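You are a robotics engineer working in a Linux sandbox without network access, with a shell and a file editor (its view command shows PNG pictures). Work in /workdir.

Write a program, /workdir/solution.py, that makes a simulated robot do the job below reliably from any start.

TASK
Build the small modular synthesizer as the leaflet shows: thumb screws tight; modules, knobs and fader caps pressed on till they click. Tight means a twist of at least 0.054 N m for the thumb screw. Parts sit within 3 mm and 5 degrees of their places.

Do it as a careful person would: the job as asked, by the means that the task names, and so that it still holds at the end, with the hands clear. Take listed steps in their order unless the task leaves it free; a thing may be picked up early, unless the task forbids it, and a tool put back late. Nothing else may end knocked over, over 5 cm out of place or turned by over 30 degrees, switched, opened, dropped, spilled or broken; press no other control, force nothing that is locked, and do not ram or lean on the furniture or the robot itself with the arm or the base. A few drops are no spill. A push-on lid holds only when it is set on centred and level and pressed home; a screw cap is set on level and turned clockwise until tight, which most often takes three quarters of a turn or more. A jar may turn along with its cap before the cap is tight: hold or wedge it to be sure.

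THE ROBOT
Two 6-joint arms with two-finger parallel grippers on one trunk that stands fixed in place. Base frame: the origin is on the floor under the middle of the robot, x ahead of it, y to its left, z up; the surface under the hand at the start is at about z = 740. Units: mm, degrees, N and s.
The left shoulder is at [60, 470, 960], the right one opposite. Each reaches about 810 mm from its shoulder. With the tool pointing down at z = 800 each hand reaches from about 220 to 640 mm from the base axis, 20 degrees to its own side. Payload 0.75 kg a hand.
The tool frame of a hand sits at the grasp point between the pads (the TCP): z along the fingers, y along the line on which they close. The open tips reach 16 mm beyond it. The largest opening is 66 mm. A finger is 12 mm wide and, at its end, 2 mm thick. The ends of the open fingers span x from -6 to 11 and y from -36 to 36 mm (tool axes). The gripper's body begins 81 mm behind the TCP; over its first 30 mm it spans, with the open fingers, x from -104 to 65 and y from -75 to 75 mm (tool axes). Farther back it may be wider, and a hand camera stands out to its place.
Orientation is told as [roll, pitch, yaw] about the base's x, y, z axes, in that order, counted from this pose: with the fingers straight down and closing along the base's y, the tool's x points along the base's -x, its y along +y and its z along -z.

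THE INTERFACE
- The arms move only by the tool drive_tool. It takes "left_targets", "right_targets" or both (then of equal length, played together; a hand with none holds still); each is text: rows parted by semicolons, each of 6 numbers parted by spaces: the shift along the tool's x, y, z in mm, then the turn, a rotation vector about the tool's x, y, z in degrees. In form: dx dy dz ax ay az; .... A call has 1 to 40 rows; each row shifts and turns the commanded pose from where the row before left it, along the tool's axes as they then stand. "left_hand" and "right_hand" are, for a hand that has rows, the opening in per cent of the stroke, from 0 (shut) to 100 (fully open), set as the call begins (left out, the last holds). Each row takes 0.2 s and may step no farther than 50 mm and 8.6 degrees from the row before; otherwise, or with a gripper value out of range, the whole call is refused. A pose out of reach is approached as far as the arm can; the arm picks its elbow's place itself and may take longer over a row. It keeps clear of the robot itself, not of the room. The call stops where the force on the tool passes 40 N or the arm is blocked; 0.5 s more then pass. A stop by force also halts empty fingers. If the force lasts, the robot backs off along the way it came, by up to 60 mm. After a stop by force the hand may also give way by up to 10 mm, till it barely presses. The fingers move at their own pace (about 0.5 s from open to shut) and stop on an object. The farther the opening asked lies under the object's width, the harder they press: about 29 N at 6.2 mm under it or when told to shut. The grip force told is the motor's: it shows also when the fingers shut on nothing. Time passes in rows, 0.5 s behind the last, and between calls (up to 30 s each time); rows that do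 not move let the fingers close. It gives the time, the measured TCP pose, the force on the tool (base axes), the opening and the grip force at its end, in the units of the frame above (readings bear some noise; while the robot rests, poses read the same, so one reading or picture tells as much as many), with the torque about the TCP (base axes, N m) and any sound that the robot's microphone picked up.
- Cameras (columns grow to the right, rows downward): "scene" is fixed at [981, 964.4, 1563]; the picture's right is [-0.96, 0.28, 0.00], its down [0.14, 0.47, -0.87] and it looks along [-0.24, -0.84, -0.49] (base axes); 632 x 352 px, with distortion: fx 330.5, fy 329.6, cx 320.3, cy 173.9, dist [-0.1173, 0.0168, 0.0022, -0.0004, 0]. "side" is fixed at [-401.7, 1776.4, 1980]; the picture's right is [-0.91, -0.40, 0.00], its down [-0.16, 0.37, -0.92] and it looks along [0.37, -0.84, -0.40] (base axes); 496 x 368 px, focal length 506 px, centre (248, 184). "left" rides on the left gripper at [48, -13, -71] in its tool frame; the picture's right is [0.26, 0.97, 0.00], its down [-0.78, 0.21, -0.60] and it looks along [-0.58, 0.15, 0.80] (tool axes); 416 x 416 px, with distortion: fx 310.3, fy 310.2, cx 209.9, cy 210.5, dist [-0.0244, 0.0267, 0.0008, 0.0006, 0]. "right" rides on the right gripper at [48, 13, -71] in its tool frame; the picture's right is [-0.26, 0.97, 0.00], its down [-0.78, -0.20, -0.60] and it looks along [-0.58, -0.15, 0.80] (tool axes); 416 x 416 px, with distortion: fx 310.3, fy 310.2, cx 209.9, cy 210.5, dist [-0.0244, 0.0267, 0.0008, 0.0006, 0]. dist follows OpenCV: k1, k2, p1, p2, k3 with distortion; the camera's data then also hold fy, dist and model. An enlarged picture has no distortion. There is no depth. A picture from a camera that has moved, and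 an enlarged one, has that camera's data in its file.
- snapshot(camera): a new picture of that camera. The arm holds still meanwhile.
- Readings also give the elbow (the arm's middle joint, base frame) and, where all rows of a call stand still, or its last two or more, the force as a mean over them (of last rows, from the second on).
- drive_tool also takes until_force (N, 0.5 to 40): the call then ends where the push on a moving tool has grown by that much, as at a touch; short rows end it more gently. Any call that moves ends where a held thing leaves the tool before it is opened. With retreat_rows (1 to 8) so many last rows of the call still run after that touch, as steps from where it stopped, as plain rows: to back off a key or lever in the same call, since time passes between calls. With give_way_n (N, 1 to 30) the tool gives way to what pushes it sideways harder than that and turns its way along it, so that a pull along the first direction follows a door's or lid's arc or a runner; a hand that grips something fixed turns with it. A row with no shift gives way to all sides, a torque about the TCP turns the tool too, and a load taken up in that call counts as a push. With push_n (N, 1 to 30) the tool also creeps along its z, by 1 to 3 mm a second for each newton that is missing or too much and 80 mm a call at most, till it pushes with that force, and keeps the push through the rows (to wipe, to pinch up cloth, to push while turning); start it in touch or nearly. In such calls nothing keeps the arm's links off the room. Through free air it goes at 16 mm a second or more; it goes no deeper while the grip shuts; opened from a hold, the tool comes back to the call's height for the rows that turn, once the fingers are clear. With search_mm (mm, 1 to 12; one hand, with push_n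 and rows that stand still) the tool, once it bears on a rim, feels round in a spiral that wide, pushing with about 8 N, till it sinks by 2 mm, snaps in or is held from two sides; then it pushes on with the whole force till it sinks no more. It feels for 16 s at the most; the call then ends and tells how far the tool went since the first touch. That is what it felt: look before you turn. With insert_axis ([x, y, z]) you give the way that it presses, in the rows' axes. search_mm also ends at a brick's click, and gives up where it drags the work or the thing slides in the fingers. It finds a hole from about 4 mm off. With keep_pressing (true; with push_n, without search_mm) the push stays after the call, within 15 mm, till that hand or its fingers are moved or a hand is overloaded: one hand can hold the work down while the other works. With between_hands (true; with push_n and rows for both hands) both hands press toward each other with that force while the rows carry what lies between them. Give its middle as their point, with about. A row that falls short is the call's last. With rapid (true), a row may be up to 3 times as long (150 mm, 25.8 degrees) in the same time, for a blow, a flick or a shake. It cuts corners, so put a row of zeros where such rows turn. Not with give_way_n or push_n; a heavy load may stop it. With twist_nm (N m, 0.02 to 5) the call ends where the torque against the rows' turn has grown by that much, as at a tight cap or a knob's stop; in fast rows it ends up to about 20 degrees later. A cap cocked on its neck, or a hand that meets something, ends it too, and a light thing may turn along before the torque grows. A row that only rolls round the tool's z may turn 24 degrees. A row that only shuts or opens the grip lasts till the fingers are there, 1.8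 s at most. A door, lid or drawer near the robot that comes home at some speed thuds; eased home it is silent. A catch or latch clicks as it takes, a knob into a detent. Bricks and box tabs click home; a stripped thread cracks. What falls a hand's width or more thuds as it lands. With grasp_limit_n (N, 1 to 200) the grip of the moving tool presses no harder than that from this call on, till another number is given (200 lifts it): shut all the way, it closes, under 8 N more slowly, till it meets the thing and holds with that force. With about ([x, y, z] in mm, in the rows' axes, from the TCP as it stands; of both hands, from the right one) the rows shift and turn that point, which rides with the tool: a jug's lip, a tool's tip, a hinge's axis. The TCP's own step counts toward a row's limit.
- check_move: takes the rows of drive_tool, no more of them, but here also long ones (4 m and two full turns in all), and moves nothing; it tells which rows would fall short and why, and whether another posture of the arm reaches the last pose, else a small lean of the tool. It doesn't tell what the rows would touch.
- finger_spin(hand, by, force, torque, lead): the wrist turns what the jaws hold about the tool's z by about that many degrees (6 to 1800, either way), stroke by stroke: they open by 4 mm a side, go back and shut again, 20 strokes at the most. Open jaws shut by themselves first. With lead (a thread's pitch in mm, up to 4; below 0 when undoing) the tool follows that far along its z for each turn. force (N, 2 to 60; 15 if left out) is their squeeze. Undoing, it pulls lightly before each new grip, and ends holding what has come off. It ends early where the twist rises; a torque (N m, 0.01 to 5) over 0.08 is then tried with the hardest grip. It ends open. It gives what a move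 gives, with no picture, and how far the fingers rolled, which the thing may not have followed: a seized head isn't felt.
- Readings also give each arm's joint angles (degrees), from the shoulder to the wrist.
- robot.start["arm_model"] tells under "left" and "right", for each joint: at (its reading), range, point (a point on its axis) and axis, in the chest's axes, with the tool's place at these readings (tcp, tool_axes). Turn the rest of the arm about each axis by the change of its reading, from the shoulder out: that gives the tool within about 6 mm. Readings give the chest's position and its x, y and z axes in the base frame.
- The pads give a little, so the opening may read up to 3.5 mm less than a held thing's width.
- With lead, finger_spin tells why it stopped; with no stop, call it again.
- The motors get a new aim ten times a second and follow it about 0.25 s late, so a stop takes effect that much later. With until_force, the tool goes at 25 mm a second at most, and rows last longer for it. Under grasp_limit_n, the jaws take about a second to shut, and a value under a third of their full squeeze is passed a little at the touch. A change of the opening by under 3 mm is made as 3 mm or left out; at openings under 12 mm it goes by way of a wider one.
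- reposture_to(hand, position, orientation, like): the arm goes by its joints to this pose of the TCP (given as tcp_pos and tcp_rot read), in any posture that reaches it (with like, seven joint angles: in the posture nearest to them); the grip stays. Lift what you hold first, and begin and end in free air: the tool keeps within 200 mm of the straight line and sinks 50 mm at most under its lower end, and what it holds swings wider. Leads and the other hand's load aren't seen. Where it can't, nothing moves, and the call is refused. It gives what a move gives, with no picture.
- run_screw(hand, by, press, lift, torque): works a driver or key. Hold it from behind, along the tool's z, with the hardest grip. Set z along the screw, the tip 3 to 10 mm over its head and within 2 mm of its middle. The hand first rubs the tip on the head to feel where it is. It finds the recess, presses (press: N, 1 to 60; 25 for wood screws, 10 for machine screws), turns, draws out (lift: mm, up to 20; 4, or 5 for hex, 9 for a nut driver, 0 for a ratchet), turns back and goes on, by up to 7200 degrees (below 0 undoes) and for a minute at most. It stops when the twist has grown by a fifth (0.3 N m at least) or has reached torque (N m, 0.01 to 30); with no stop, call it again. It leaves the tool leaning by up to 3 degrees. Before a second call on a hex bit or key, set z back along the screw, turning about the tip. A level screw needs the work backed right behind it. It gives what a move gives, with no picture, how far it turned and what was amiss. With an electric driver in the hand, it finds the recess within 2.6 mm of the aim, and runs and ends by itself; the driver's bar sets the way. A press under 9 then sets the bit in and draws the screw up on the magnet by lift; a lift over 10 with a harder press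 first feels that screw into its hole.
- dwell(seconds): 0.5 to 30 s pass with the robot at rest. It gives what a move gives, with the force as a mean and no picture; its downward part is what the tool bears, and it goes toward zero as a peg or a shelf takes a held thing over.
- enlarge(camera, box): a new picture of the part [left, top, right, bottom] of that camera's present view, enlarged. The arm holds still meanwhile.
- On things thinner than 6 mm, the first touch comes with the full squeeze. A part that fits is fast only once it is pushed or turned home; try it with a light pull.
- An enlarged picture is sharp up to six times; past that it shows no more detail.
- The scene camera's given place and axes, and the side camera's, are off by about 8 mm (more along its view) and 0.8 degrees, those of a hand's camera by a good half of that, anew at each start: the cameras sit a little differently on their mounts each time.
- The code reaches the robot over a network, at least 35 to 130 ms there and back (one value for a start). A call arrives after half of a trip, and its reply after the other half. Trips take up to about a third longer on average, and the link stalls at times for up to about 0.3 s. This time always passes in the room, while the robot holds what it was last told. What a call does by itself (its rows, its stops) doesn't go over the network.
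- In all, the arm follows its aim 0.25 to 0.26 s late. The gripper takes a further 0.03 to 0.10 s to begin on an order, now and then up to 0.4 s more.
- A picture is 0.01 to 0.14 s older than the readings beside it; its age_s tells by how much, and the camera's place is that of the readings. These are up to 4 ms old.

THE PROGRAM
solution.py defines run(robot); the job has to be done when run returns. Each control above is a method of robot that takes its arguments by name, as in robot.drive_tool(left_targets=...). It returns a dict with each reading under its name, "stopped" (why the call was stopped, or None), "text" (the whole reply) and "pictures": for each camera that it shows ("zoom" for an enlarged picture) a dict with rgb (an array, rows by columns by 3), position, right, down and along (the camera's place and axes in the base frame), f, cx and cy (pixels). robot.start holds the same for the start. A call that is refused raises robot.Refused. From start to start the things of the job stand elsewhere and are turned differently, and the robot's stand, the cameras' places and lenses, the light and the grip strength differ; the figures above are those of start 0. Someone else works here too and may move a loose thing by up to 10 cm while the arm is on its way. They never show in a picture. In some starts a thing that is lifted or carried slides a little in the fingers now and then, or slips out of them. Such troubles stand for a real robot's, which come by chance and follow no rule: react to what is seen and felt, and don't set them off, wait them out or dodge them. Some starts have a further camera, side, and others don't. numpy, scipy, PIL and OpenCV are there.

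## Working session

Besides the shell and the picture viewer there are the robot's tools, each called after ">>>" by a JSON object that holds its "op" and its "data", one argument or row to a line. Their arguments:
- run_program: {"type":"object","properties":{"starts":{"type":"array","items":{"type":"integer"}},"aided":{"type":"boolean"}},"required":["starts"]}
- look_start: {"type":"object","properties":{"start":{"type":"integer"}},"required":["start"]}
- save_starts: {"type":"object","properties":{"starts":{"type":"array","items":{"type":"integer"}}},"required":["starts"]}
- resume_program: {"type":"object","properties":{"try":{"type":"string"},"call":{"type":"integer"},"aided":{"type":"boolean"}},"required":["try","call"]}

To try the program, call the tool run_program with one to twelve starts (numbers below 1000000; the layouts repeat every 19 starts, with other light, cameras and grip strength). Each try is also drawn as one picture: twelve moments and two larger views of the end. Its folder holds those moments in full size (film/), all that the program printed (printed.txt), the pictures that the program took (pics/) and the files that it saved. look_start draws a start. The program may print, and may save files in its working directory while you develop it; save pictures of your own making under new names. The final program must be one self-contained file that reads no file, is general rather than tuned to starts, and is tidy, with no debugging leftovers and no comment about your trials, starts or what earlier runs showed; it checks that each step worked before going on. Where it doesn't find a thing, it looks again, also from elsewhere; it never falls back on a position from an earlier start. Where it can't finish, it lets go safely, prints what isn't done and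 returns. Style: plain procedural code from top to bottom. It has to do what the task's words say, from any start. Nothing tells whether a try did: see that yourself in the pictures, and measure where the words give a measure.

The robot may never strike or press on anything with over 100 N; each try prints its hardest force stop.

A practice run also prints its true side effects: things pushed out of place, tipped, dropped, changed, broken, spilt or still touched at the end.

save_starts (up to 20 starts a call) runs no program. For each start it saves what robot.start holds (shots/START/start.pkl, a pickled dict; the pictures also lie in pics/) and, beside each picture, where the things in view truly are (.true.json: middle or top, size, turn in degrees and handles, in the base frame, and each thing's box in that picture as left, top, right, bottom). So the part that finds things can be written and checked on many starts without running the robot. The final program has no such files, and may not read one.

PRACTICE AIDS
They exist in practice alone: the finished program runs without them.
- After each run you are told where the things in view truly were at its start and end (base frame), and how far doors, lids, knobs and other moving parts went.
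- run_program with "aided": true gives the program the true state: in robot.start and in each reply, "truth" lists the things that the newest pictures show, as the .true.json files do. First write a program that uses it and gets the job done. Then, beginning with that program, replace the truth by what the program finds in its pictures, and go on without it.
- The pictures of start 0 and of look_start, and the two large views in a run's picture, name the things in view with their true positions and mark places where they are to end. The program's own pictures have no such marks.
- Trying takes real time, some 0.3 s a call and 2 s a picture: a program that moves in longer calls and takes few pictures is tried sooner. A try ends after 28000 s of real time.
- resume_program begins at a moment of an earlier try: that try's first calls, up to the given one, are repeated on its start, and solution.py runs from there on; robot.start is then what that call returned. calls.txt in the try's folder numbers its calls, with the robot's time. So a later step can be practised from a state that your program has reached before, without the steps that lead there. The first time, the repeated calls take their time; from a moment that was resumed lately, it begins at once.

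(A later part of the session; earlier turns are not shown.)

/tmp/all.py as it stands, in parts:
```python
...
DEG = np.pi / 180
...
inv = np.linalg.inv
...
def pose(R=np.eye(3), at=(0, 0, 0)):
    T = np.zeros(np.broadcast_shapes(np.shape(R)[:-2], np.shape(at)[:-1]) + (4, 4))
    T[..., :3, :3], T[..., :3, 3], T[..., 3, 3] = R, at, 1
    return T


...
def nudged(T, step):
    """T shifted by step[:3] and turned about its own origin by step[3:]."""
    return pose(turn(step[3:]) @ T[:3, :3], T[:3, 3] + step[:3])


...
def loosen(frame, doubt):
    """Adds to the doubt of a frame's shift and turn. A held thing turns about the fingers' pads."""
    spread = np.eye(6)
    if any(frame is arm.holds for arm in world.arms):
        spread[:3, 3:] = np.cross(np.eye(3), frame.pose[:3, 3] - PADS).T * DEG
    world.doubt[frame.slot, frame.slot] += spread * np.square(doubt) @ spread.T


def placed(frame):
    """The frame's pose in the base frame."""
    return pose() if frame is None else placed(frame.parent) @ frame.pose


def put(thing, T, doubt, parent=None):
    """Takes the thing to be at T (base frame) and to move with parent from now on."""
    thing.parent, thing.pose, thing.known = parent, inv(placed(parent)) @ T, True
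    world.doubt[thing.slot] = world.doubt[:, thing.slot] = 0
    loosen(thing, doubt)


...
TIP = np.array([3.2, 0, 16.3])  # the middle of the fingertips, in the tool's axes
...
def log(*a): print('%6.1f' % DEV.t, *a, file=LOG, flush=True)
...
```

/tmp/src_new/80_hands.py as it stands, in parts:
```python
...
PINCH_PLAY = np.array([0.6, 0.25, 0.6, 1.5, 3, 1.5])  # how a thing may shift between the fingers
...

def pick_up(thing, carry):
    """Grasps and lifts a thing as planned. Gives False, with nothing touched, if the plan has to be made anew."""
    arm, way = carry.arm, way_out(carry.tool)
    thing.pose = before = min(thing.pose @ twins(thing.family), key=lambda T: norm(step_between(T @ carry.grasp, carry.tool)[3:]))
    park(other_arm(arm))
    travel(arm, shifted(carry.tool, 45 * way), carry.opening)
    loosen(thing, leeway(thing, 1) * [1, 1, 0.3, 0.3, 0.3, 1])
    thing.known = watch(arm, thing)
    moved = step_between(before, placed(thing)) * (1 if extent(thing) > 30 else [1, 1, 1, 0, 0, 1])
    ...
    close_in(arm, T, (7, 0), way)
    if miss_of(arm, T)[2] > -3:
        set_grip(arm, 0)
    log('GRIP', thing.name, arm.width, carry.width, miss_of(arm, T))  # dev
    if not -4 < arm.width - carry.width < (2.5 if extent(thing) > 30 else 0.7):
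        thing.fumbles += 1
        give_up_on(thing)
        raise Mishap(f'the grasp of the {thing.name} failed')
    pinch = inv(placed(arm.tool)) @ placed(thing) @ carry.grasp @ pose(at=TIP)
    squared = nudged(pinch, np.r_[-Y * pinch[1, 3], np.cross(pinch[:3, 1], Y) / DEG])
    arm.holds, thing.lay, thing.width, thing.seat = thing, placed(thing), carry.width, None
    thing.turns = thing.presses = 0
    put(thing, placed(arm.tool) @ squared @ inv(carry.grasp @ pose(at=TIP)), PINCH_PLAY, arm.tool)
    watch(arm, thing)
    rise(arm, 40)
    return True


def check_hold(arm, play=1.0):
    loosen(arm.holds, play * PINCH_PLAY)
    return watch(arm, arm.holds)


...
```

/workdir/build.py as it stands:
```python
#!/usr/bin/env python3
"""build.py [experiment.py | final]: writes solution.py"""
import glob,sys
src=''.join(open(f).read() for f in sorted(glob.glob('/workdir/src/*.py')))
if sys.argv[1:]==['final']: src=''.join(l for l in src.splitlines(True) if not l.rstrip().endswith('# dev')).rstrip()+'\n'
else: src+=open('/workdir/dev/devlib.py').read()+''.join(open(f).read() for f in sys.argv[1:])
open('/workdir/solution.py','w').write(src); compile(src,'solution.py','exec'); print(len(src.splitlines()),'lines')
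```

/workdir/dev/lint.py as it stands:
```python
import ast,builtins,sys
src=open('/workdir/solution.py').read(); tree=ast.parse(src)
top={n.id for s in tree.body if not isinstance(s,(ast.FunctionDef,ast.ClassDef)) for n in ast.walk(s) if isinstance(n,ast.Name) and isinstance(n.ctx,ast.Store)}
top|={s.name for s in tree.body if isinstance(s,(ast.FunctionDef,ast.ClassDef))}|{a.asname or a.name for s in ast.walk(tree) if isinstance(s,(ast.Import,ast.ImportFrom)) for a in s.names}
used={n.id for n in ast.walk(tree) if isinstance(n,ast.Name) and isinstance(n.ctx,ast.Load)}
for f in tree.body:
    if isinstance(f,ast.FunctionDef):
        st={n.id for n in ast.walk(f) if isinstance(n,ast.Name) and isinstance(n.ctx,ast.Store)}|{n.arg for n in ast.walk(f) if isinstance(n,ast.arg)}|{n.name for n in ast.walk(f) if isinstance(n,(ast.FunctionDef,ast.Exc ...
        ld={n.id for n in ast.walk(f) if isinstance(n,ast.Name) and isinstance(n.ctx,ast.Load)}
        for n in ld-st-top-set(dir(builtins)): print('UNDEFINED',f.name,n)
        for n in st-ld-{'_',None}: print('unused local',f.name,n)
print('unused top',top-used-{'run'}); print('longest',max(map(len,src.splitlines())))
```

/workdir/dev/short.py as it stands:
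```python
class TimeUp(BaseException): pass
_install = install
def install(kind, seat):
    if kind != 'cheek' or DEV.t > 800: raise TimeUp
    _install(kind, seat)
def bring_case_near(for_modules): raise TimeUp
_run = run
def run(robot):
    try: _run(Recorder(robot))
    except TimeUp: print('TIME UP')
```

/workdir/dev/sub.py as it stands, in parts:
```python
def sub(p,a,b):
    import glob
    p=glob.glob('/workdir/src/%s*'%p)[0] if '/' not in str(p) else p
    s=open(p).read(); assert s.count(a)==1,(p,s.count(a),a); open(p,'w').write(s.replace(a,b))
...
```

```bash
cd /workdir && cat > /tmp/ed.py <<'EOF'
exec(open('dev/sub.py').read())
sub('80', """    pinch = inv(placed(arm.tool)) @ placed(thing) @ carry.grasp @ pose(at=TIP)
    squared = nudged(pinch, np.r_[-Y * pinch[1, 3], np.cross(pinch[:3, 1], Y) / DEG])
    arm.holds, thing.lay, thing.width, thing.seat = thing, placed(thing), carry.width, None
    thing.turns = thing.presses = 0
    put(thing, placed(arm.tool) @ squared @ inv(carry.grasp @ pose(at=TIP)), PINCH_PLAY, arm.tool)
""", """    arm.holds, thing.lay, thing.width, thing.seat = thing, placed(thing), carry.width, None
    thing.pinch, thing.turns, thing.presses = carry.grasp @ pose(at=TIP), 0, 0
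    square_up(arm)
""")
sub('80', """def pick_up(thing, carry):""", '''def square_up(arm):
    """Takes the held thing to lie flat on the fingers and midway between them. The camera can't judge a cheek's lean toward them."""
    thing = arm.holds
    pinch = inv(placed(arm.tool)) @ placed(thing) @ thing.pinch
    squared = nudged(pinch, np.r_[-Y * pinch[1, 3], np.cross(pinch[:3, 1], Y) / DEG])
    play = PINCH_PLAY * [1, 1, 1, 0.3 if thing.family == 'cheek' else 1, 1, 1]
    put(thing, placed(arm.tool) @ squared @ inv(thing.pinch), play, arm.tool)


def pick_up(thing, carry):''')
sub('80', """    loosen(arm.holds, play * PINCH_PLAY)
    return watch""", """    if arm.holds.family == 'cheek':
        square_up(arm)
    else:
        loosen(arm.holds, play * PINCH_PLAY)
    return watch""")
EOF
python3 /tmp/ed.py && diff src/80_hands.py src_050/80_hands.py | head -50
cat > /tmp/pk.py <<'EOF'
import glob, re, sys
tot = first = n = 0
for pat in sys.argv[1:]:
  for f in sorted(glob.glob('runs/%s_start*/log.txt' % pat)):
    seq = []
    for l in open(f):
        if 'STEP 2 ' in l: break
        if 'PECK cheek' in l: seq.append('p')
        if 'LEFT cheek' in l: seq.append('L')
        if 'MISHAP' in l: seq.append('!')
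        t = l.split()[0] if l.split() else ''
    s = ''.join(seq); print(f.split('/')[1], s, t)
    for g in re.findall(r'p+[L!]', s): n += 1; first += g == 'pL'; tot += g.count('p')
print('insertions', n, 'first', first, 'pecks', tot)
EOF
python3 /tmp/pk.py 047 048 049 041
```

```text
44,52d43
< def square_up(arm):
<     """Takes the held thing to lie flat on the fingers and midway between them. The camera can't judge a cheek's lean toward them."""
<     thing = arm.holds
<     pinch = inv(placed(arm.tool)) @ placed(thing) @ thing.pinch
<     squared = nudged(pinch, np.r_[-Y * pinch[1, 3], np.cross(pinch[:3, 1], Y) / DEG])
<     play = PINCH_PLAY * [1, 1, 1, 0.3 if thing.family == 'cheek' else 1, 1, 1]
<     put(thing, placed(arm.tool) @ squared @ inv(thing.pinch), play, arm.tool)
< 
< 
73a65,66
>     pinch = inv(placed(arm.tool)) @ placed(thing) @ carry.grasp @ pose(at=TIP)
>     squared = nudged(pinch, np.r_[-Y * pinch[1, 3], np.cross(pinch[:3, 1], Y) / DEG])
75,76c68,69
<     thing.pinch, thing.turns, thing.presses = carry.grasp @ pose(at=TIP), 0, 0
<     square_up(arm)
---
>     thing.turns = thing.presses = 0
>     put(thing, placed(arm.tool) @ squared @ inv(carry.grasp @ pose(at=TIP)), PINCH_PLAY, arm.tool)
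83,86c76
<     if arm.holds.family == 'cheek':
<         square_up(arm)
<     else:
<         loosen(arm.holds, play * PINCH_PLAY)
---
>     loosen(arm.holds, play * PINCH_PLAY)
048_start161 ppppppppppp!pLpL 670.2
048_start164 pLpL 463.0
048_start165 pL!!!!!!!!!!!!!!! 1888.0
048_start171 pL!!!!!!!!!!!!!!! 2355.6
048_start172 !pL!pppppL 609.2
048_start175 !pLpL 571.2
048_start177 pL!!!!!!!!!!pL 1923.3
048_start178 pL!!!!!pL 667.1
048_start181 !!!!ppL!!!!!!!!!!!!!!! 2634.6
048_start184 pLpL 448.9
048_start186 pL!pL 529.7
048_start188 !!!!pL!!!!!!!!!!ppppppppppp!pL 1963.3
049_start190 !pL!pL 608.7
049_start191 pL!pL 475.8
049_start192 ppLppL 473.1
049_start193 pL!pppL 686.3
049_start194 pL!!!!!!!!ppppppppppp!!!!!!! 1795.2
049_start195 pppppL!!pL 579.4
049_start196 pppLpL 493.4
049_start197 pL!!!ppppppppppp!!pL 1034.3
049_start198 pL!!!!!!!!!!ppL 1036.1
049_start199 ppLpL 461.1
049_start200 ppL!!pppL 608.0
049_start202 pL!ppL 546.9
041_start134 pLpppppppppppL 558.4
041_start135 pLpL 393.8
041_start140 pLpL 449.4
041_start146 pLpL 485.3
041_start147 pLpL 401.6
041_start149 pLpppL 413.5
insertions 60 first 42 pecks 133
```

```bash
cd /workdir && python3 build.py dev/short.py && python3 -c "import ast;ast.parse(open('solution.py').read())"
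```

```text
2402 lines
```

>>> {"op": "run_program", "data": {
  "starts": [223,161,134,195,149,192,200,172,188,194,197,199],
  "aided": true
}}

```text
start 223: the program ran to its end; ended at 422 s after 301 calls; force stops 0; side effects: none; picture: runs/053_start223/film.png
truly, at the start (base frame, mm): small synthesizer case middle [399.0, -8.0, 762.0], turned -116.0 degrees; walnut cheek middle [438.0, -305.0, 772.0], turned 0.0 degrees; walnut cheek middle [556.0, -353.0, 769.0], turned -128.0 degrees; oscillator module middle [327.0, 267.0, 773.0], turned 6.0 degrees; filter module middle [459.0, 281.0, 773.0], turned 6.0 degrees; envelope module middle [597.0, 352.0, 759.0], turned 147.0 degrees; mixer module middle [258.0, 259.0, 773.0], turned 6.0 degrees; output module middle [395.0, 274.0, 773.0], turned 6.0 degrees; thumb screw middle [404.0, -271.0, 755.0], turned -110.0 degrees; thumb screw middle [375.0, -269.0, 763.0], turned -90.0 degrees; thumb screw middle [403.0, -223.0, 755.0], turned -19.0 degrees; thumb screw middle [375.0, -377.0, 763.0], turned -90.0 degrees; knob board middle [380.0, -305.0, 750.0], turned -90.0 degrees; module holder middle [392.0, 274.0, 757.0], turned 6.0 degrees; synthesizer leaflet middle [707.0, -12.0, 873.0], turned -91.0 degrees; yellow plug middle [671.0, -466.0, 751.0], turned 0.0 degrees
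truly, at the end (base frame, mm): small synthesizer case middle [399.0, -8.0, 762.0], turned -116.0 degrees; walnut cheek middle [337.0, -134.0, 771.0], turned -116.0 degrees; walnut cheek middle [460.0, 119.0, 771.0], turned -116.0 degrees; oscillator module middle [327.0, 267.0, 773.0], turned 6.0 degrees; filter module middle [459.0, 281.0, 773.0], turned 6.0 degrees; envelope module middle [597.0, 352.0, 759.0], turned 147.0 degrees; mixer module middle [258.0, 259.0, 773.0], turned 6.0 degrees; output module middle [395.0, 274.0, 773.0], turned 6.0 degrees; thumb screw middle [402.0, -271.0, 755.0], turned -110.0 degrees; thumb screw middle [373.0, -269.0, 763.0], turned -90.0 degrees; thumb screw middle [373.0, -377.0, 763.0], turned -90.0 degrees; red topped knob middle [318.0, -330.0, 757.0], turned -90.0 degrees; yellow topped knob middle [318.0, -380.0, 757.0], turned -90.0 degrees; module holder middle [392.0, 274.0, 757.0], turned 6.0 degrees; knob board middle [378.0, -305.0, 750.0], turned -90.0 degrees; synthesizer leaflet middle [707.0, -12.0, 873.0], turned -91.0 degrees
TIME UP

start 161: the program ran to its end; ended at 431 s after 293 calls; force stops 0; side effects: none; picture: runs/053_start161/film.png
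truly, at the start (base frame, mm): small synthesizer case middle [492.0, 145.0, 762.0], turned -87.0 degrees; walnut cheek middle [488.0, -155.0, 772.0], turned 0.0 degrees; walnut cheek middle [621.0, -158.0, 763.0], turned 15.0 degrees; oscillator module middle [375.0, 406.0, 773.0], turned 3.0 degrees; filter module middle [508.0, 412.0, 773.0], turned 3.0 degrees; envelope module middle [596.0, 513.0, 759.0], turned -88.0 degrees; mixer module middle [306.0, 403.0, 773.0], turned 3.0 degrees; output module middle [444.0, 409.0, 773.0], turned 3.0 degrees; thumb screw middle [446.0, -76.0, 756.0], turned 155.0 degrees; thumb screw middle [455.0, -216.0, 756.0], turned -131.0 degrees; thumb screw middle [457.0, -116.0, 756.0], turned -141.0 degrees; thumb screw middle [425.0, -191.0, 763.0], turned -90.0 degrees; thumb screw middle [425.0, -227.0, 763.0], turned -90.0 degrees; red topped knob middle [302.0, -154.0, 757.0], turned 0.0 degrees; red topped knob middle [370.0, -180.0, 757.0], turned -90.0 degrees; blue topped knob middle [310.0, -264.0, 748.0], turned 106.0 degrees
truly, at the end (base frame, mm): small synthesizer case middle [492.0, 145.0, 762.0], turned -87.0 degrees; walnut cheek middle [498.0, 4.0, 771.0], turned -87.0 degrees; walnut cheek middle [485.0, 285.0, 771.0], turned 93.0 degrees; oscillator module middle [375.0, 406.0, 773.0], turned 3.0 degrees; filter module middle [508.0, 412.0, 773.0], turned 3.0 degrees; envelope module middle [596.0, 513.0, 759.0], turned -88.0 degrees; mixer module middle [306.0, 403.0, 773.0], turned 3.0 degrees; output module middle [444.0, 409.0, 773.0], turned 3.0 degrees; thumb screw middle [454.0, -219.0, 755.0], turned -98.0 degrees; thumb screw middle [424.0, -191.0, 763.0], turned -90.0 degrees; thumb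 screw middle [424.0, -227.0, 763.0], turned -90.0 degrees; green fader cap middle [376.0, -268.0, 746.0], turned -152.0 degrees; module holder middle [441.0, 409.0, 757.0], turned 3.0 degrees; synthesizer leaflet middle [762.0, 151.0, 873.0], turned -88.0 degrees; red patch lead middle [742.0, 480.0, 748.0]; knob board middle [429.0, -155.0, 750.0], turned -90.0 degrees
TIME UP

start 134: the program ran to its end; ended at 454 s after 311 calls; force stops 0; side effects: none; picture: runs/053_start134/film.png
truly, at the start (base frame, mm): small synthesizer case middle [474.0, 35.0, 762.0], turned -78.0 degrees; walnut cheek middle [538.0, -255.0, 772.0], turned 0.0 degrees; walnut cheek middle [694.0, -315.0, 763.0], turned -9.0 degrees; oscillator module middle [429.0, 310.0, 773.0], turned 0.0 degrees; filter module middle [562.0, 310.0, 773.0], turned 0.0 degrees; envelope module middle [626.0, 310.0, 773.0], turned 0.0 degrees; mixer module middle [360.0, 310.0, 773.0], turned 0.0 degrees; output module middle [498.0, 310.0, 773.0], turned 0.0 degrees; thumb screw middle [511.0, -299.0, 756.0], turned 99.0 degrees; thumb screw middle [475.0, -219.0, 763.0], turned -90.0 degrees; thumb screw middle [475.0, -255.0, 763.0], turned -90.0 degrees; thumb screw middle [475.0, -291.0, 763.0], turned -90.0 degrees; thumb screw middle [509.0, -201.0, 756.0], turned -77.0 degrees; red topped knob middle [365.0, -230.0, 757.0], turned -90.0 degrees; red topped knob middle [443.0, -271.0, 757.0], turned -56.0 degrees; blue topped knob middle [589.0, -368.0, 748.0], turned 15.0 degrees
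truly, at the end (base frame, mm): small synthesizer case middle [474.0, 35.0, 762.0], turned -78.0 degrees; walnut cheek middle [504.0, -102.0, 771.0], turned -78.0 degrees; walnut cheek middle [445.0, 172.0, 771.0], turned 102.0 degrees; oscillator module middle [429.0, 310.0, 773.0], turned 0.0 degrees; filter module middle [562.0, 310.0, 773.0], turned 0.0 degrees; envelope module middle [626.0, 310.0, 773.0], turned 0.0 degrees; mixer module middle [360.0, 310.0, 773.0], turned 0.0 degrees; output module middle [498.0, 310.0, 773.0], turned 0.0 degrees; thumb screw middle [507.0, -299.0, 755.0], turned 174.0 degrees; thumb screw middle [474.0, -219.0, 763.0], turned -90.0 degrees; thumb screw middle [474.0, -255.0, 763.0], turned -90.0 degrees; thumb screw middle [474.0, -291.0, 763.0], turned -90.0 degrees; thumb screw middle [505.0, -202.0, 755.0], turned -151.0 degrees; red topped knob middle [364.0, -230.0, 757.0], turned -90.0 degrees; red topped knob middle [442.0, -271.0, 757.0], turned -56.0 degrees; blue topped knob middle [589.0, -368.0, 748.0], turned 15.0 degrees
TIME UP

start 195: the program ran to its end; ended at 434 s after 318 calls; force stops 0; side effects: none; picture: runs/053_start195/film.png
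truly, at the start (base frame, mm): small synthesizer case middle [451.0, 83.0, 762.0], turned -80.0 degrees; walnut cheek middle [488.0, -205.0, 772.0], turned 0.0 degrees; walnut cheek middle [630.0, -243.0, 763.0], turned -20.0 degrees; oscillator module middle [385.0, 350.0, 773.0], turned 1.0 degrees; filter module middle [518.0, 353.0, 773.0], turned 1.0 degrees; envelope module middle [642.0, 443.0, 759.0], turned 179.0 degrees; mixer module middle [316.0, 348.0, 773.0], turned 1.0 degrees; output module middle [454.0, 351.0, 773.0], turned 1.0 degrees; thumb screw middle [425.0, -133.0, 763.0], turned -90.0 degrees; thumb screw middle [425.0, -169.0, 763.0], turned -90.0 degrees; thumb screw middle [425.0, -205.0, 763.0], turned -90.0 degrees; thumb screw middle [425.0, -241.0, 763.0], turned -90.0 degrees; thumb screw middle [425.0, -277.0, 763.0], turned -90.0 degrees; red topped knob middle [315.0, -180.0, 757.0], turned -90.0 degrees; red topped knob middle [370.0, -230.0, 757.0], turned -90.0 degrees; blue topped knob middle [548.0, -318.0, 748.0], turned -4.0 degrees
truly, at the end (base frame, mm): small synthesizer case middle [451.0, 83.0, 762.0], turned -80.0 degrees; walnut cheek middle [475.0, -55.0, 771.0], turned -80.0 degrees; walnut cheek middle [427.0, 222.0, 771.0], turned 100.0 degrees; oscillator module middle [385.0, 350.0, 773.0], turned 1.0 degrees; filter module middle [518.0, 353.0, 773.0], turned 1.0 degrees; envelope module middle [642.0, 443.0, 759.0], turned 179.0 degrees; mixer module middle [316.0, 348.0, 773.0], turned 1.0 degrees; output module middle [454.0, 351.0, 773.0], turned 1.0 degrees; thumb screw middle [423.0, -242.0, 763.0], turned -90.0 degrees; thumb screw middle [423.0, -278.0, 763.0], turned -90.0 degrees; red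 topped knob middle [313.0, -180.0, 757.0], turned -90.0 degrees; red topped knob middle [368.0, -231.0, 757.0], turned -90.0 degrees; blue topped knob middle [548.0, -318.0, 748.0], turned -4.0 degrees; blue topped knob middle [368.0, -131.0, 757.0], turned -90.0 degrees; yellow topped knob middle [368.0, -281.0, 757.0], turned -90.0 degrees; white topped knob middle [313.0, -130.0, 757.0], turned -90.0 degrees
TIME UP

start 149: the program ran to its end; ended at 411 s after 302 calls; force stops 0; side effects: none; picture: runs/053_start149/film.png
truly, at the start (base frame, mm): small synthesizer case middle [498.0, -10.0, 762.0], turned -97.0 degrees; walnut cheek middle [488.0, -305.0, 772.0], turned 0.0 degrees; walnut cheek middle [652.0, -310.0, 763.0], turned -162.0 degrees; oscillator module middle [384.0, 270.0, 773.0], turned 4.0 degrees; filter module middle [516.0, 279.0, 773.0], turned 4.0 degrees; envelope module middle [580.0, 284.0, 773.0], turned 4.0 degrees; mixer module middle [315.0, 265.0, 773.0], turned 4.0 degrees; output module middle [453.0, 275.0, 773.0], turned 4.0 degrees; thumb screw middle [449.0, -230.0, 756.0], turned -173.0 degrees; thumb screw middle [425.0, -269.0, 763.0], turned -90.0 degrees; thumb screw middle [459.0, -344.0, 756.0], turned -70.0 degrees; thumb screw middle [425.0, -341.0, 763.0], turned -90.0 degrees; thumb screw middle [450.0, -387.0, 756.0], turned 129.0 degrees; red topped knob middle [315.0, -280.0, 757.0], turned -90.0 degrees; red topped knob middle [370.0, -330.0, 757.0], turned -90.0 degrees; blue topped knob middle [370.0, -230.0, 757.0], turned -90.0 degrees
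truly, at the end (base frame, mm): small synthesizer case middle [498.0, -10.0, 762.0], turned -97.0 degrees; walnut cheek middle [481.0, -149.0, 771.0], turned 83.0 degrees; walnut cheek middle [515.0, 129.0, 771.0], turned -97.0 degrees; oscillator module middle [384.0, 270.0, 773.0], turned 4.0 degrees; filter module middle [516.0, 279.0, 773.0], turned 4.0 degrees; envelope module middle [580.0, 284.0, 773.0], turned 4.0 degrees; mixer module middle [315.0, 265.0, 773.0], turned 4.0 degrees; output module middle [453.0, 275.0, 773.0], turned 4.0 degrees; thumb screw middle [445.0, -229.0, 755.0], turned 132.0 degrees; thumb screw middle [423.0, -270.0, 763.0], turned -90.0 degrees; thumb screw middle [423.0, -342.0, 763.0], turned -90.0 degrees; thumb screw middle [449.0, -385.0, 755.0], turned 66.0 degrees; red topped knob middle [313.0, -280.0, 757.0], turned -90.0 degrees; red topped knob middle [368.0, -330.0, 757.0], turned -90.0 degrees; blue topped knob middle [360.0, -419.0, 748.0], turned 132.0 degrees; blue topped knob middle [368.0, -230.0, 757.0], turned -90.0 degrees
TIME UP

start 192: the program ran to its end; ended at 416 s after 293 calls; force stops 0; side effects: none; picture: runs/053_start192/film.png
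truly, at the start (base frame, mm): small synthesizer case middle [520.0, 35.0, 762.0], turned -74.0 degrees; walnut cheek middle [538.0, -255.0, 772.0], turned 0.0 degrees; walnut cheek middle [680.0, -264.0, 768.0], turned 104.0 degrees; oscillator module middle [429.0, 328.0, 773.0], turned 1.0 degrees; filter module middle [562.0, 331.0, 773.0], turned 1.0 degrees; envelope module middle [625.0, 332.0, 773.0], turned 1.0 degrees; mixer module middle [360.0, 326.0, 773.0], turned 1.0 degrees; output module middle [498.0, 329.0, 773.0], turned 1.0 degrees; thumb screw middle [505.0, -213.0, 755.0], turned -9.0 degrees; thumb screw middle [475.0, -219.0, 763.0], turned -90.0 degrees; thumb screw middle [504.0, -249.0, 755.0], turned 54.0 degrees; thumb screw middle [475.0, -291.0, 763.0], turned -90.0 degrees; thumb screw middle [503.0, -337.0, 755.0], turned 42.0 degrees; red topped knob middle [356.0, -322.0, 757.0], turned 177.0 degrees; red topped knob middle [430.0, -284.0, 757.0], turned 42.0 degrees; blue topped knob middle [571.0, -256.0, 757.0], turned -166.0 degrees
truly, at the end (base frame, mm): small synthesizer case middle [520.0, 35.0, 762.0], turned -74.0 degrees; walnut cheek middle [559.0, -100.0, 771.0], turned -74.0 degrees; walnut cheek middle [480.0, 169.0, 771.0], turned -74.0 degrees; oscillator module middle [429.0, 328.0, 773.0], turned 1.0 degrees; filter module middle [562.0, 331.0, 773.0], turned 1.0 degrees; envelope module middle [625.0, 332.0, 773.0], turned 1.0 degrees; mixer module middle [360.0, 326.0, 773.0], turned 1.0 degrees; output module middle [498.0, 329.0, 773.0], turned 1.0 degrees; thumb screw middle [505.0, -213.0, 755.0], turned -9.0 degrees; thumb screw middle [475.0, -219.0, 763.0], turned -90.0 degrees; thumb screw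 middle [504.0, -249.0, 755.0], turned 54.0 degrees; thumb screw middle [503.0, -337.0, 755.0], turned 42.0 degrees; red topped knob middle [356.0, -322.0, 757.0], turned 177.0 degrees; red topped knob middle [430.0, -284.0, 757.0], turned 42.0 degrees; blue topped knob middle [571.0, -256.0, 757.0], turned -166.0 degrees; blue topped knob middle [441.0, -194.0, 757.0], turned -36.0 degrees
TIME UP

start 200: the program ran to its end; ended at 454 s after 313 calls; force stops 0; side effects: none; picture: runs/053_start200/film.png
truly, at the start (base frame, mm): small synthesizer case middle [420.0, 124.0, 762.0], turned -91.0 degrees; walnut cheek middle [488.0, -155.0, 772.0], turned 0.0 degrees; walnut cheek middle [624.0, -80.0, 763.0], turned 0.0 degrees; oscillator module middle [378.0, 468.0, 773.0], turned -6.0 degrees; filter module middle [510.0, 453.0, 773.0], turned -6.0 degrees; envelope module middle [644.0, 466.0, 759.0], turned 111.0 degrees; mixer module middle [309.0, 475.0, 773.0], turned -6.0 degrees; output module middle [447.0, 460.0, 773.0], turned -6.0 degrees; thumb screw middle [425.0, -83.0, 763.0], turned -90.0 degrees; thumb screw middle [425.0, -119.0, 763.0], turned -90.0 degrees; thumb screw middle [457.0, -119.0, 756.0], turned 55.0 degrees; thumb screw middle [425.0, -191.0, 763.0], turned -90.0 degrees; thumb screw middle [444.0, -226.0, 756.0], turned -123.0 degrees; red topped knob middle [290.0, -118.0, 757.0], turned 95.0 degrees; red topped knob middle [370.0, -180.0, 757.0], turned -90.0 degrees; blue topped knob middle [299.0, -227.0, 757.0], turned -178.0 degrees
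truly, at the end (base frame, mm): small synthesizer case middle [420.0, 124.0, 762.0], turned -91.0 degrees; walnut cheek middle [418.0, -16.0, 771.0], turned -91.0 degrees; walnut cheek middle [421.0, 264.0, 771.0], turned 89.0 degrees; oscillator module middle [378.0, 468.0, 773.0], turned -6.0 degrees; filter module middle [510.0, 453.0, 773.0], turned -6.0 degrees; envelope module middle [644.0, 466.0, 759.0], turned 111.0 degrees; mixer module middle [309.0, 475.0, 773.0], turned -6.0 degrees; output module middle [447.0, 460.0, 773.0], turned -6.0 degrees; thumb screw middle [425.0, -83.0, 763.0], turned -90.0 degrees; thumb screw middle [425.0, -119.0, 763.0], turned -90.0 degrees; thumb screw middle [425.0, -191.0, 763.0], turned -90.0 degrees; red topped knob middle [290.0, -118.0, 757.0], turned 95.0 degrees; red topped knob middle [370.0, -180.0, 757.0], turned -90.0 degrees; blue topped knob middle [299.0, -227.0, 757.0], turned -178.0 degrees; blue topped knob middle [370.0, -80.0, 757.0], turned -90.0 degrees; yellow topped knob middle [370.0, -230.0, 757.0], turned -90.0 degrees
TIME UP

start 172: the program ran to its end; ended at 436 s after 312 calls; force stops 0; side effects: none; picture: runs/053_start172/film.png
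truly, at the start (base frame, mm): small synthesizer case middle [474.0, 35.0, 762.0], turned -78.0 degrees; walnut cheek middle [538.0, -255.0, 772.0], turned 0.0 degrees; walnut cheek middle [694.0, -315.0, 763.0], turned -9.0 degrees; oscillator module middle [429.0, 310.0, 773.0], turned 0.0 degrees; filter module middle [562.0, 310.0, 773.0], turned 0.0 degrees; envelope module middle [626.0, 310.0, 773.0], turned 0.0 degrees; mixer module middle [360.0, 310.0, 773.0], turned 0.0 degrees; output module middle [498.0, 310.0, 773.0], turned 0.0 degrees; thumb screw middle [511.0, -299.0, 756.0], turned 99.0 degrees; thumb screw middle [475.0, -219.0, 763.0], turned -90.0 degrees; thumb screw middle [475.0, -255.0, 763.0], turned -90.0 degrees; thumb screw middle [475.0, -291.0, 763.0], turned -90.0 degrees; thumb screw middle [509.0, -201.0, 756.0], turned -77.0 degrees; red topped knob middle [365.0, -230.0, 757.0], turned -90.0 degrees; red topped knob middle [443.0, -271.0, 757.0], turned -56.0 degrees; blue topped knob middle [589.0, -368.0, 748.0], turned 15.0 degrees
truly, at the end (base frame, mm): small synthesizer case middle [474.0, 35.0, 762.0], turned -78.0 degrees; walnut cheek middle [505.0, -102.0, 771.0], turned -78.0 degrees; walnut cheek middle [445.0, 172.0, 771.0], turned 102.0 degrees; oscillator module middle [429.0, 310.0, 773.0], turned 0.0 degrees; filter module middle [562.0, 310.0, 773.0], turned 0.0 degrees; envelope module middle [626.0, 310.0, 773.0], turned 0.0 degrees; mixer module middle [360.0, 310.0, 773.0], turned 0.0 degrees; output module middle [498.0, 310.0, 773.0], turned 0.0 degrees; red topped knob middle [364.0, -230.0, 757.0], turned -90.0 degrees; red topped knob middle [442.0, -271.0, 757.0], turned -56.0 degrees; blue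 topped knob middle [589.0, -368.0, 748.0], turned 15.0 degrees; blue topped knob middle [438.0, -188.0, 757.0], turned -118.0 degrees; yellow topped knob middle [419.0, -330.0, 757.0], turned -90.0 degrees; white topped knob middle [396.0, -137.0, 748.0], turned 0.0 degrees; green fader cap middle [368.0, -267.0, 755.0], turned 139.0 degrees; green fader cap middle [419.0, -230.0, 757.0], turned -90.0 degrees
TIME UP

start 188: the program ran to its end; ended at 608 s after 406 calls; force stops 0; side effects: none; picture: runs/053_start188/film.png
truly, at the start (base frame, mm): small synthesizer case middle [420.0, -11.0, 762.0], turned -97.0 degrees; walnut cheek middle [438.0, -305.0, 772.0], turned 0.0 degrees; walnut cheek middle [571.0, -286.0, 748.0], turned -9.0 degrees; oscillator module middle [329.0, 279.0, 773.0], turned 15.0 degrees; filter module middle [457.0, 314.0, 773.0], turned 15.0 degrees; envelope module middle [519.0, 330.0, 773.0], turned 15.0 degrees; mixer module middle [262.0, 261.0, 773.0], turned 15.0 degrees; output module middle [395.0, 297.0, 773.0], turned 15.0 degrees; thumb screw middle [403.0, -383.0, 755.0], turned 61.0 degrees; thumb screw middle [398.0, -300.0, 755.0], turned 42.0 degrees; thumb screw middle [348.0, -361.0, 755.0], turned 149.0 degrees; thumb screw middle [400.0, -243.0, 755.0], turned 136.0 degrees; red topped knob middle [316.0, -318.0, 757.0], turned -8.0 degrees; blue topped knob middle [262.0, -273.0, 757.0], turned -117.0 degrees; blue topped knob middle [320.0, -230.0, 757.0], turned -90.0 degrees; yellow topped knob middle [320.0, -380.0, 757.0], turned -90.0 degrees
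truly, at the end (base frame, mm): small synthesizer case middle [420.0, -11.0, 762.0], turned -97.0 degrees; walnut cheek middle [403.0, -150.0, 771.0], turned -97.0 degrees; walnut cheek middle [438.0, 128.0, 771.0], turned 83.0 degrees; oscillator module middle [329.0, 279.0, 773.0], turned 15.0 degrees; filter module middle [457.0, 314.0, 773.0], turned 15.0 degrees; envelope module middle [519.0, 330.0, 773.0], turned 15.0 degrees; mixer module middle [262.0, 261.0, 773.0], turned 15.0 degrees; output module middle [395.0, 297.0, 773.0], turned 15.0 degrees; thumb screw middle [351.0, -223.0, 755.0], turned 35.0 degrees; thumb screw middle [401.0, -384.0, 755.0], turned 61.0 degrees; thumb screw middle [396.0, -301.0, 755.0], turned 42.0 degrees; thumb screw middle [347.0, -362.0, 755.0], turned 149.0 degrees; red topped knob middle [315.0, -318.0, 757.0], turned -8.0 degrees; blue topped knob middle [261.0, -273.0, 757.0], turned -117.0 degrees; blue topped knob middle [319.0, -230.0, 757.0], turned -90.0 degrees; yellow topped knob middle [318.0, -380.0, 757.0], turned -90.0 degrees
TIME UP

start 194: the program ran to its end; ended at 461 s after 322 calls; force stops 0; side effects: none; picture: runs/053_start194/film.png
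truly, at the start (base frame, mm): small synthesizer case middle [446.0, -76.0, 762.0], turned -93.0 degrees; walnut cheek middle [438.0, -355.0, 772.0], turned 0.0 degrees; walnut cheek middle [568.0, -396.0, 763.0], turned -149.0 degrees; oscillator module middle [334.0, 240.0, 773.0], turned 8.0 degrees; filter module middle [466.0, 258.0, 773.0], turned 8.0 degrees; envelope module middle [529.0, 267.0, 773.0], turned 8.0 degrees; mixer module middle [266.0, 230.0, 773.0], turned 8.0 degrees; output module middle [403.0, 249.0, 773.0], turned 8.0 degrees; thumb screw middle [375.0, -283.0, 763.0], turned -90.0 degrees; thumb screw middle [375.0, -319.0, 763.0], turned -90.0 degrees; thumb screw middle [375.0, -355.0, 763.0], turned -90.0 degrees; thumb screw middle [375.0, -391.0, 763.0], turned -90.0 degrees; thumb screw middle [375.0, -427.0, 763.0], turned -90.0 degrees; red topped knob middle [247.0, -468.0, 748.0], turned 43.0 degrees; red topped knob middle [330.0, -384.0, 757.0], turned 152.0 degrees; blue topped knob middle [265.0, -430.0, 757.0], turned -90.0 degrees
truly, at the end (base frame, mm): small synthesizer case middle [446.0, -76.0, 762.0], turned -93.0 degrees; walnut cheek middle [440.0, -216.0, 771.0], turned -93.0 degrees; walnut cheek middle [453.0, 64.0, 771.0], turned -93.0 degrees; oscillator module middle [334.0, 240.0, 773.0], turned 8.0 degrees; filter module middle [466.0, 258.0, 773.0], turned 8.0 degrees; envelope module middle [529.0, 267.0, 773.0], turned 8.0 degrees; mixer module middle [266.0, 230.0, 773.0], turned 8.0 degrees; output module middle [403.0, 249.0, 773.0], turned 8.0 degrees; thumb screw middle [374.0, -283.0, 763.0], turned -90.0 degrees; thumb screw middle [374.0, -319.0, 763.0], turned -90.0 degrees; thumb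 screw middle [374.0, -355.0, 763.0], turned -90.0 degrees; thumb screw middle [374.0, -391.0, 763.0], turned -90.0 degrees; thumb screw middle [374.0, -427.0, 763.0], turned -90.0 degrees; red topped knob middle [329.0, -384.0, 757.0], turned 152.0 degrees; yellow topped knob middle [319.0, -430.0, 757.0], turned -90.0 degrees; green fader cap middle [403.0, -487.0, 746.0], turned 92.0 degrees
TIME UP

start 197: the program ran to its end; ended at 466 s after 333 calls; force stops 0; side effects: none; picture: runs/053_start197/film.png
truly, at the start (base frame, mm): small synthesizer case middle [433.0, 38.0, 762.0], turned -81.0 degrees; walnut cheek middle [438.0, -255.0, 772.0], turned 0.0 degrees; walnut cheek middle [598.0, -295.0, 751.0], turned 0.0 degrees; oscillator module middle [337.0, 329.0, 773.0], turned 5.0 degrees; filter module middle [470.0, 340.0, 773.0], turned 5.0 degrees; envelope module middle [592.0, 367.0, 763.0], turned 155.0 degrees; mixer module middle [269.0, 324.0, 773.0], turned 5.0 degrees; output module middle [406.0, 335.0, 773.0], turned 5.0 degrees; thumb screw middle [405.0, -305.0, 755.0], turned -3.0 degrees; thumb screw middle [375.0, -219.0, 763.0], turned -90.0 degrees; thumb screw middle [375.0, -255.0, 763.0], turned -90.0 degrees; thumb screw middle [375.0, -291.0, 763.0], turned -90.0 degrees; thumb screw middle [348.0, -172.0, 755.0], turned 146.0 degrees; red topped knob middle [243.0, -230.0, 757.0], turned 54.0 degrees; red topped knob middle [320.0, -280.0, 757.0], turned -90.0 degrees; blue topped knob middle [320.0, -180.0, 757.0], turned -90.0 degrees
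truly, at the end (base frame, mm): small synthesizer case middle [433.0, 38.0, 762.0], turned -81.0 degrees; walnut cheek middle [456.0, -100.0, 771.0], turned 99.0 degrees; walnut cheek middle [410.0, 176.0, 771.0], turned 99.0 degrees; oscillator module middle [337.0, 329.0, 773.0], turned 5.0 degrees; filter module middle [470.0, 340.0, 773.0], turned 5.0 degrees; envelope module middle [592.0, 367.0, 763.0], turned 155.0 degrees; mixer module middle [269.0, 324.0, 773.0], turned 5.0 degrees; output module middle [406.0, 335.0, 773.0], turned 5.0 degrees; thumb screw middle [402.0, -306.0, 755.0], turned -3.0 degrees; thumb screw middle [372.0, -292.0, 763.0], turned -90.0 degrees; red topped knob middle [317.0, -281.0, 757.0], turned -90.0 degrees; blue topped knob middle [244.0, -374.0, 748.0], turned 176.0 degrees; blue topped knob middle [317.0, -181.0, 757.0], turned -90.0 degrees; yellow topped knob middle [317.0, -331.0, 757.0], turned -90.0 degrees; white topped knob middle [262.0, -181.0, 757.0], turned -90.0 degrees; green fader cap middle [283.0, -249.0, 755.0], turned -21.0 degrees
TIME UP

start 199: the program ran to its end; ended at 454 s after 329 calls; force stops 0; side effects: none; picture: runs/053_start199/film.png
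truly, at the start (base frame, mm): small synthesizer case middle [492.0, 145.0, 762.0], turned -87.0 degrees; walnut cheek middle [488.0, -155.0, 772.0], turned 0.0 degrees; walnut cheek middle [621.0, -158.0, 763.0], turned 15.0 degrees; oscillator module middle [375.0, 406.0, 773.0], turned 3.0 degrees; filter module middle [508.0, 412.0, 773.0], turned 3.0 degrees; envelope module middle [596.0, 513.0, 759.0], turned -88.0 degrees; mixer module middle [306.0, 403.0, 773.0], turned 3.0 degrees; output module middle [444.0, 409.0, 773.0], turned 3.0 degrees; thumb screw middle [446.0, -76.0, 756.0], turned 155.0 degrees; thumb screw middle [455.0, -216.0, 756.0], turned -131.0 degrees; thumb screw middle [457.0, -116.0, 756.0], turned -141.0 degrees; thumb screw middle [425.0, -191.0, 763.0], turned -90.0 degrees; thumb screw middle [425.0, -227.0, 763.0], turned -90.0 degrees; red topped knob middle [302.0, -154.0, 757.0], turned 0.0 degrees; red topped knob middle [370.0, -180.0, 757.0], turned -90.0 degrees; blue topped knob middle [310.0, -264.0, 748.0], turned 106.0 degrees
truly, at the end (base frame, mm): small synthesizer case middle [492.0, 145.0, 762.0], turned -87.0 degrees; walnut cheek middle [499.0, 5.0, 771.0], turned -87.0 degrees; walnut cheek middle [484.0, 285.0, 771.0], turned 93.0 degrees; oscillator module middle [375.0, 406.0, 773.0], turned 3.0 degrees; filter module middle [508.0, 412.0, 773.0], turned 3.0 degrees; envelope module middle [596.0, 513.0, 759.0], turned -88.0 degrees; mixer module middle [306.0, 403.0, 773.0], turned 3.0 degrees; output module middle [444.0, 409.0, 773.0], turned 3.0 degrees; thumb screw middle [453.0, -214.0, 755.0], turned 82.0 degrees; thumb screw middle [456.0, -114.0, 755.0], turned 73.0 degrees; thumb screw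 middle [423.0, -192.0, 763.0], turned -90.0 degrees; thumb screw middle [423.0, -228.0, 763.0], turned -90.0 degrees; red topped knob middle [300.0, -154.0, 757.0], turned 0.0 degrees; red topped knob middle [368.0, -180.0, 757.0], turned -90.0 degrees; blue topped knob middle [310.0, -264.0, 748.0], turned 106.0 degrees; blue topped knob middle [369.0, -80.0, 757.0], turned -90.0 degrees
TIME UP
```

```bash
cd /workdir && python3 /tmp/pk.py 053; grep -h "PECK cheek" runs/053_start*/log.txt | cut -c1-110
```

```text
053_start134 pLpL 453.5
053_start149 ppLpL 411.3
053_start161 pLpL 430.7
053_start172 pLpL 436.3
053_start188 ppLppL 607.8
053_start192 pLpL 416.1
053_start194 pLpL 461.4
053_start195 pLppppL 433.5
053_start197 pLpL 465.5
053_start199 pppLpL 453.7
053_start200 pLpL 453.8
053_start223 pLpL 422.2
insertions 24 first 19 pecks 32
 347.0 PECK cheek [0. 0. 0.] [0.12 0.03 0.26 0.98 1.79 0.19] [2. 3. 8.]
 436.7 PECK cheek [0. 0. 0.] [ 1.02  0.69 -0.36 -0.69 -1.13 -0.14] [-10.   7.  11.]
 304.0 PECK cheek [0. 0. 0.] [-0.65 -0.73 19.16 -0.29  1.02  0.2 ] [-6. -5. 12.]
 320.1 PECK cheek [0. 0. 0.] [ 0.43  2.03  0.52 -0.48  1.51  0.01] [5. 3. 8.]
 396.5 PECK cheek [0. 0. 0.] [ 0.54  0.02  1.23  0.7  -0.74 -0.03] [-9.  7. 10.]
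 330.5 PECK cheek [0. 0. 0.] [ 0.17  0.17 -0.19  0.01  1.59  0.49] [-3. -1. 11.]
 415.9 PECK cheek [0. 0. 0.] [ 0.79  0.44 -0.59 -0.53 -0.67 -0.04] [-5.  2. 11.]
 325.1 PECK cheek [0. 0. 0.] [-1.18  0.81  1.39  0.76  1.54  0.04] [ 4.  4. 14.]
 421.6 PECK cheek [0. 0. 0.] [ 0.65  0.34 -0.51 -0.74 -1.18  0.07] [-11.   7.  13.]
 375.1 PECK cheek [0. 0. 0.] [-1.21  1.67 17.62 -0.54  0.48  0.1 ] [-1. -2.  9.]
 394.9 PECK cheek [0. 0. 0.] [-0.41  0.18 -0.28 -0.01 -0.03  0.05] [-8. -7. 14.]
 575.6 PECK cheek [0. 0. 0.] [ 1.26  0.23 15.23 -0.47 -1.39  0.01] [ 3. -2. 11.]
 593.2 PECK cheek [0. 0. 0.] [-0.11 -0.72 -1.08  0.5   0.23  0.05] [-11.   9.   8.]
 319.4 PECK cheek [0. 0. 0.] [-0.25  1.03 -0.31  0.49 -0.04 -0.01] [ 5.  4. 14.]
 402.1 PECK cheek [0. 0. 0.] [ 0.87  0.64 -0.17  0.04 -0.72 -0.15] [-3.  2. 11.]
 360.1 PECK cheek [0. 0. 0.] [-0.09 -0.57 -0.5  -0.17 -0.07  0.09] [-12.  -6.  15.]
 444.8 PECK cheek [0. 0. 0.] [ 0.31  0.38 -0.61  1.02 -1.08 -0.04] [-3.  3. 14.]
 297.3 PECK cheek [0. 0. 0.] [-0.1   0.16 -0.82  0.95  1.17  0.07] [ 7.  8. 10.]
 386.2 PECK cheek [0. 0. 0.] [-0.53  1.14 17.76 -0.12 -0.1   0.29] [-3.  2. 13.]
 394.9 PECK cheek [0. 0. 0.] [-0.36  1.72 17.63 -1.09 -0.65  0.39] [-3.  3.  9.]
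 403.4 PECK cheek [0. 0. 0.] [ 0.84  1.35 17.18 -0.64 -0.15 -0.06] [-7.  5. 11.]
 418.1 PECK cheek [ 0.02 -2.04  0.  ] [-0.26 -1.46 -0.65  0.28 -1.04  0.05] [-6.  4. 12.]
 338.0 PECK cheek [0. 0. 0.] [-1.    0.08 -0.19  0.35  1.49  0.11] [-13. -12.  10.]
 450.1 PECK cheek [0. 0. 0.] [ 0.89  0.1  -0.63  0.24 -0.92 -0.06] [-8.  5. 10.]
 326.5 PECK cheek [0. 0. 0.] [-0.08  2.86 17.9   0.42  1.05  0.45] [3. 4. 8.]
 338.7 PECK cheek [0. 0. 0.] [-0.45  2.   17.76  0.62  1.81  0.8 ] [1. 1. 9.]
 353.1 PECK cheek [0. 0. 0.] [-0.13  0.14 -0.5   0.14  1.13  0.52] [-3. -4.  8.]
 440.1 PECK cheek [0. 0. 0.] [ 0.27  0.01  0.   -0.08 -0.23 -0.09] [-2.  0.  8.]
 348.8 PECK cheek [0. 0. 0.] [-1.19  0.34 -0.4  -0.46  1.87  0.07] [-14. -19.  18.]
 437.6 PECK cheek [0. 0. 0.] [ 0.5   1.5  -0.97 -0.42 -0.08  0.01] [-4.  2. 18.]
 323.4 PECK cheek [0. 0. 0.] [-0.3   0.08 -0.47 -0.15 -0.28 -0.01] [-1. -2.  8.]
 407.3 PECK cheek [0. 0. 0.] [-0.04 -0.21  0.14  0.81 -0.7  -0.06] [-11.   9.  12.]
```

```bash
cd /workdir && python3 build.py final && python3 dev/lint.py; diff solution.py final_050.py; cp solution.py final_054.py; rm -rf src_054; cp -r src src_054; df -h /workdir | tail -1
```

```text
2257 lines
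unused top set()
longest 140
1571,1575d1570
< def table_middle():
<     """The y of the table's middle, where the leaflet stands."""
<     return placed(named('leaflet')[0])[1, 3]
< 
< 
1578,1579c1573
<     ys = [y for y in range(-510, 511, 15) if abs(y - table_middle()) < 490 and (size < 30 or abs(y) <= 420)]
<     spots = np.insert(grid(np.arange(250, 540, 15), ys).reshape(-1, 2), 2, TABLE_TOP + 5, 1)
---
>     spots = np.insert(grid(np.arange(250, 540, 15), np.arange(-420, 421, 15)).reshape(-1, 2), 2, TABLE_TOP + 5, 1)
1649d1642
<     costs += np.clip(abs(ends[:, 1] - table_middle()) - 480, 0, None) / 15
1768,1776d1760
< def square_up(arm):
<     """Takes the held thing to lie flat on the fingers and midway between them. The camera can't judge a cheek's lean toward them."""
<     thing = arm.holds
<     pinch = inv(placed(arm.tool)) @ placed(thing) @ thing.pinch
<     squared = nudged(pinch, np.r_[-Y * pinch[1, 3], np.cross(pinch[:3, 1], Y) / DEG])
<     play = PINCH_PLAY * [1, 1, 1, 0.3 if thing.family == 'cheek' else 1, 1, 1]
<     put(thing, placed(arm.tool) @ squared @ inv(thing.pinch), play, arm.tool)
< 
< 
1796a1781,1782
>     pinch = inv(placed(arm.tool)) @ placed(thing) @ carry.grasp @ pose(at=TIP)
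>     squared = nudged(pinch, np.r_[-Y * pinch[1, 3], np.cross(pinch[:3, 1], Y) / DEG])
1798,1799c1784,1785
<     thing.pinch, thing.turns, thing.presses = carry.grasp @ pose(at=TIP), 0, 0
<     square_up(arm)
---
>     thing.turns = thing.presses = 0
>     put(thing, placed(arm.tool) @ squared @ inv(carry.grasp @ pose(at=TIP)), PINCH_PLAY, arm.tool)
1806,1809c1792
<     if arm.holds.family == 'cheek':
<         square_up(arm)
<     else:
<         loosen(arm.holds, play * PINCH_PLAY)
---
>     loosen(arm.holds, play * PINCH_PLAY)
/dev/vda        252G   22G   61G  26% /
```

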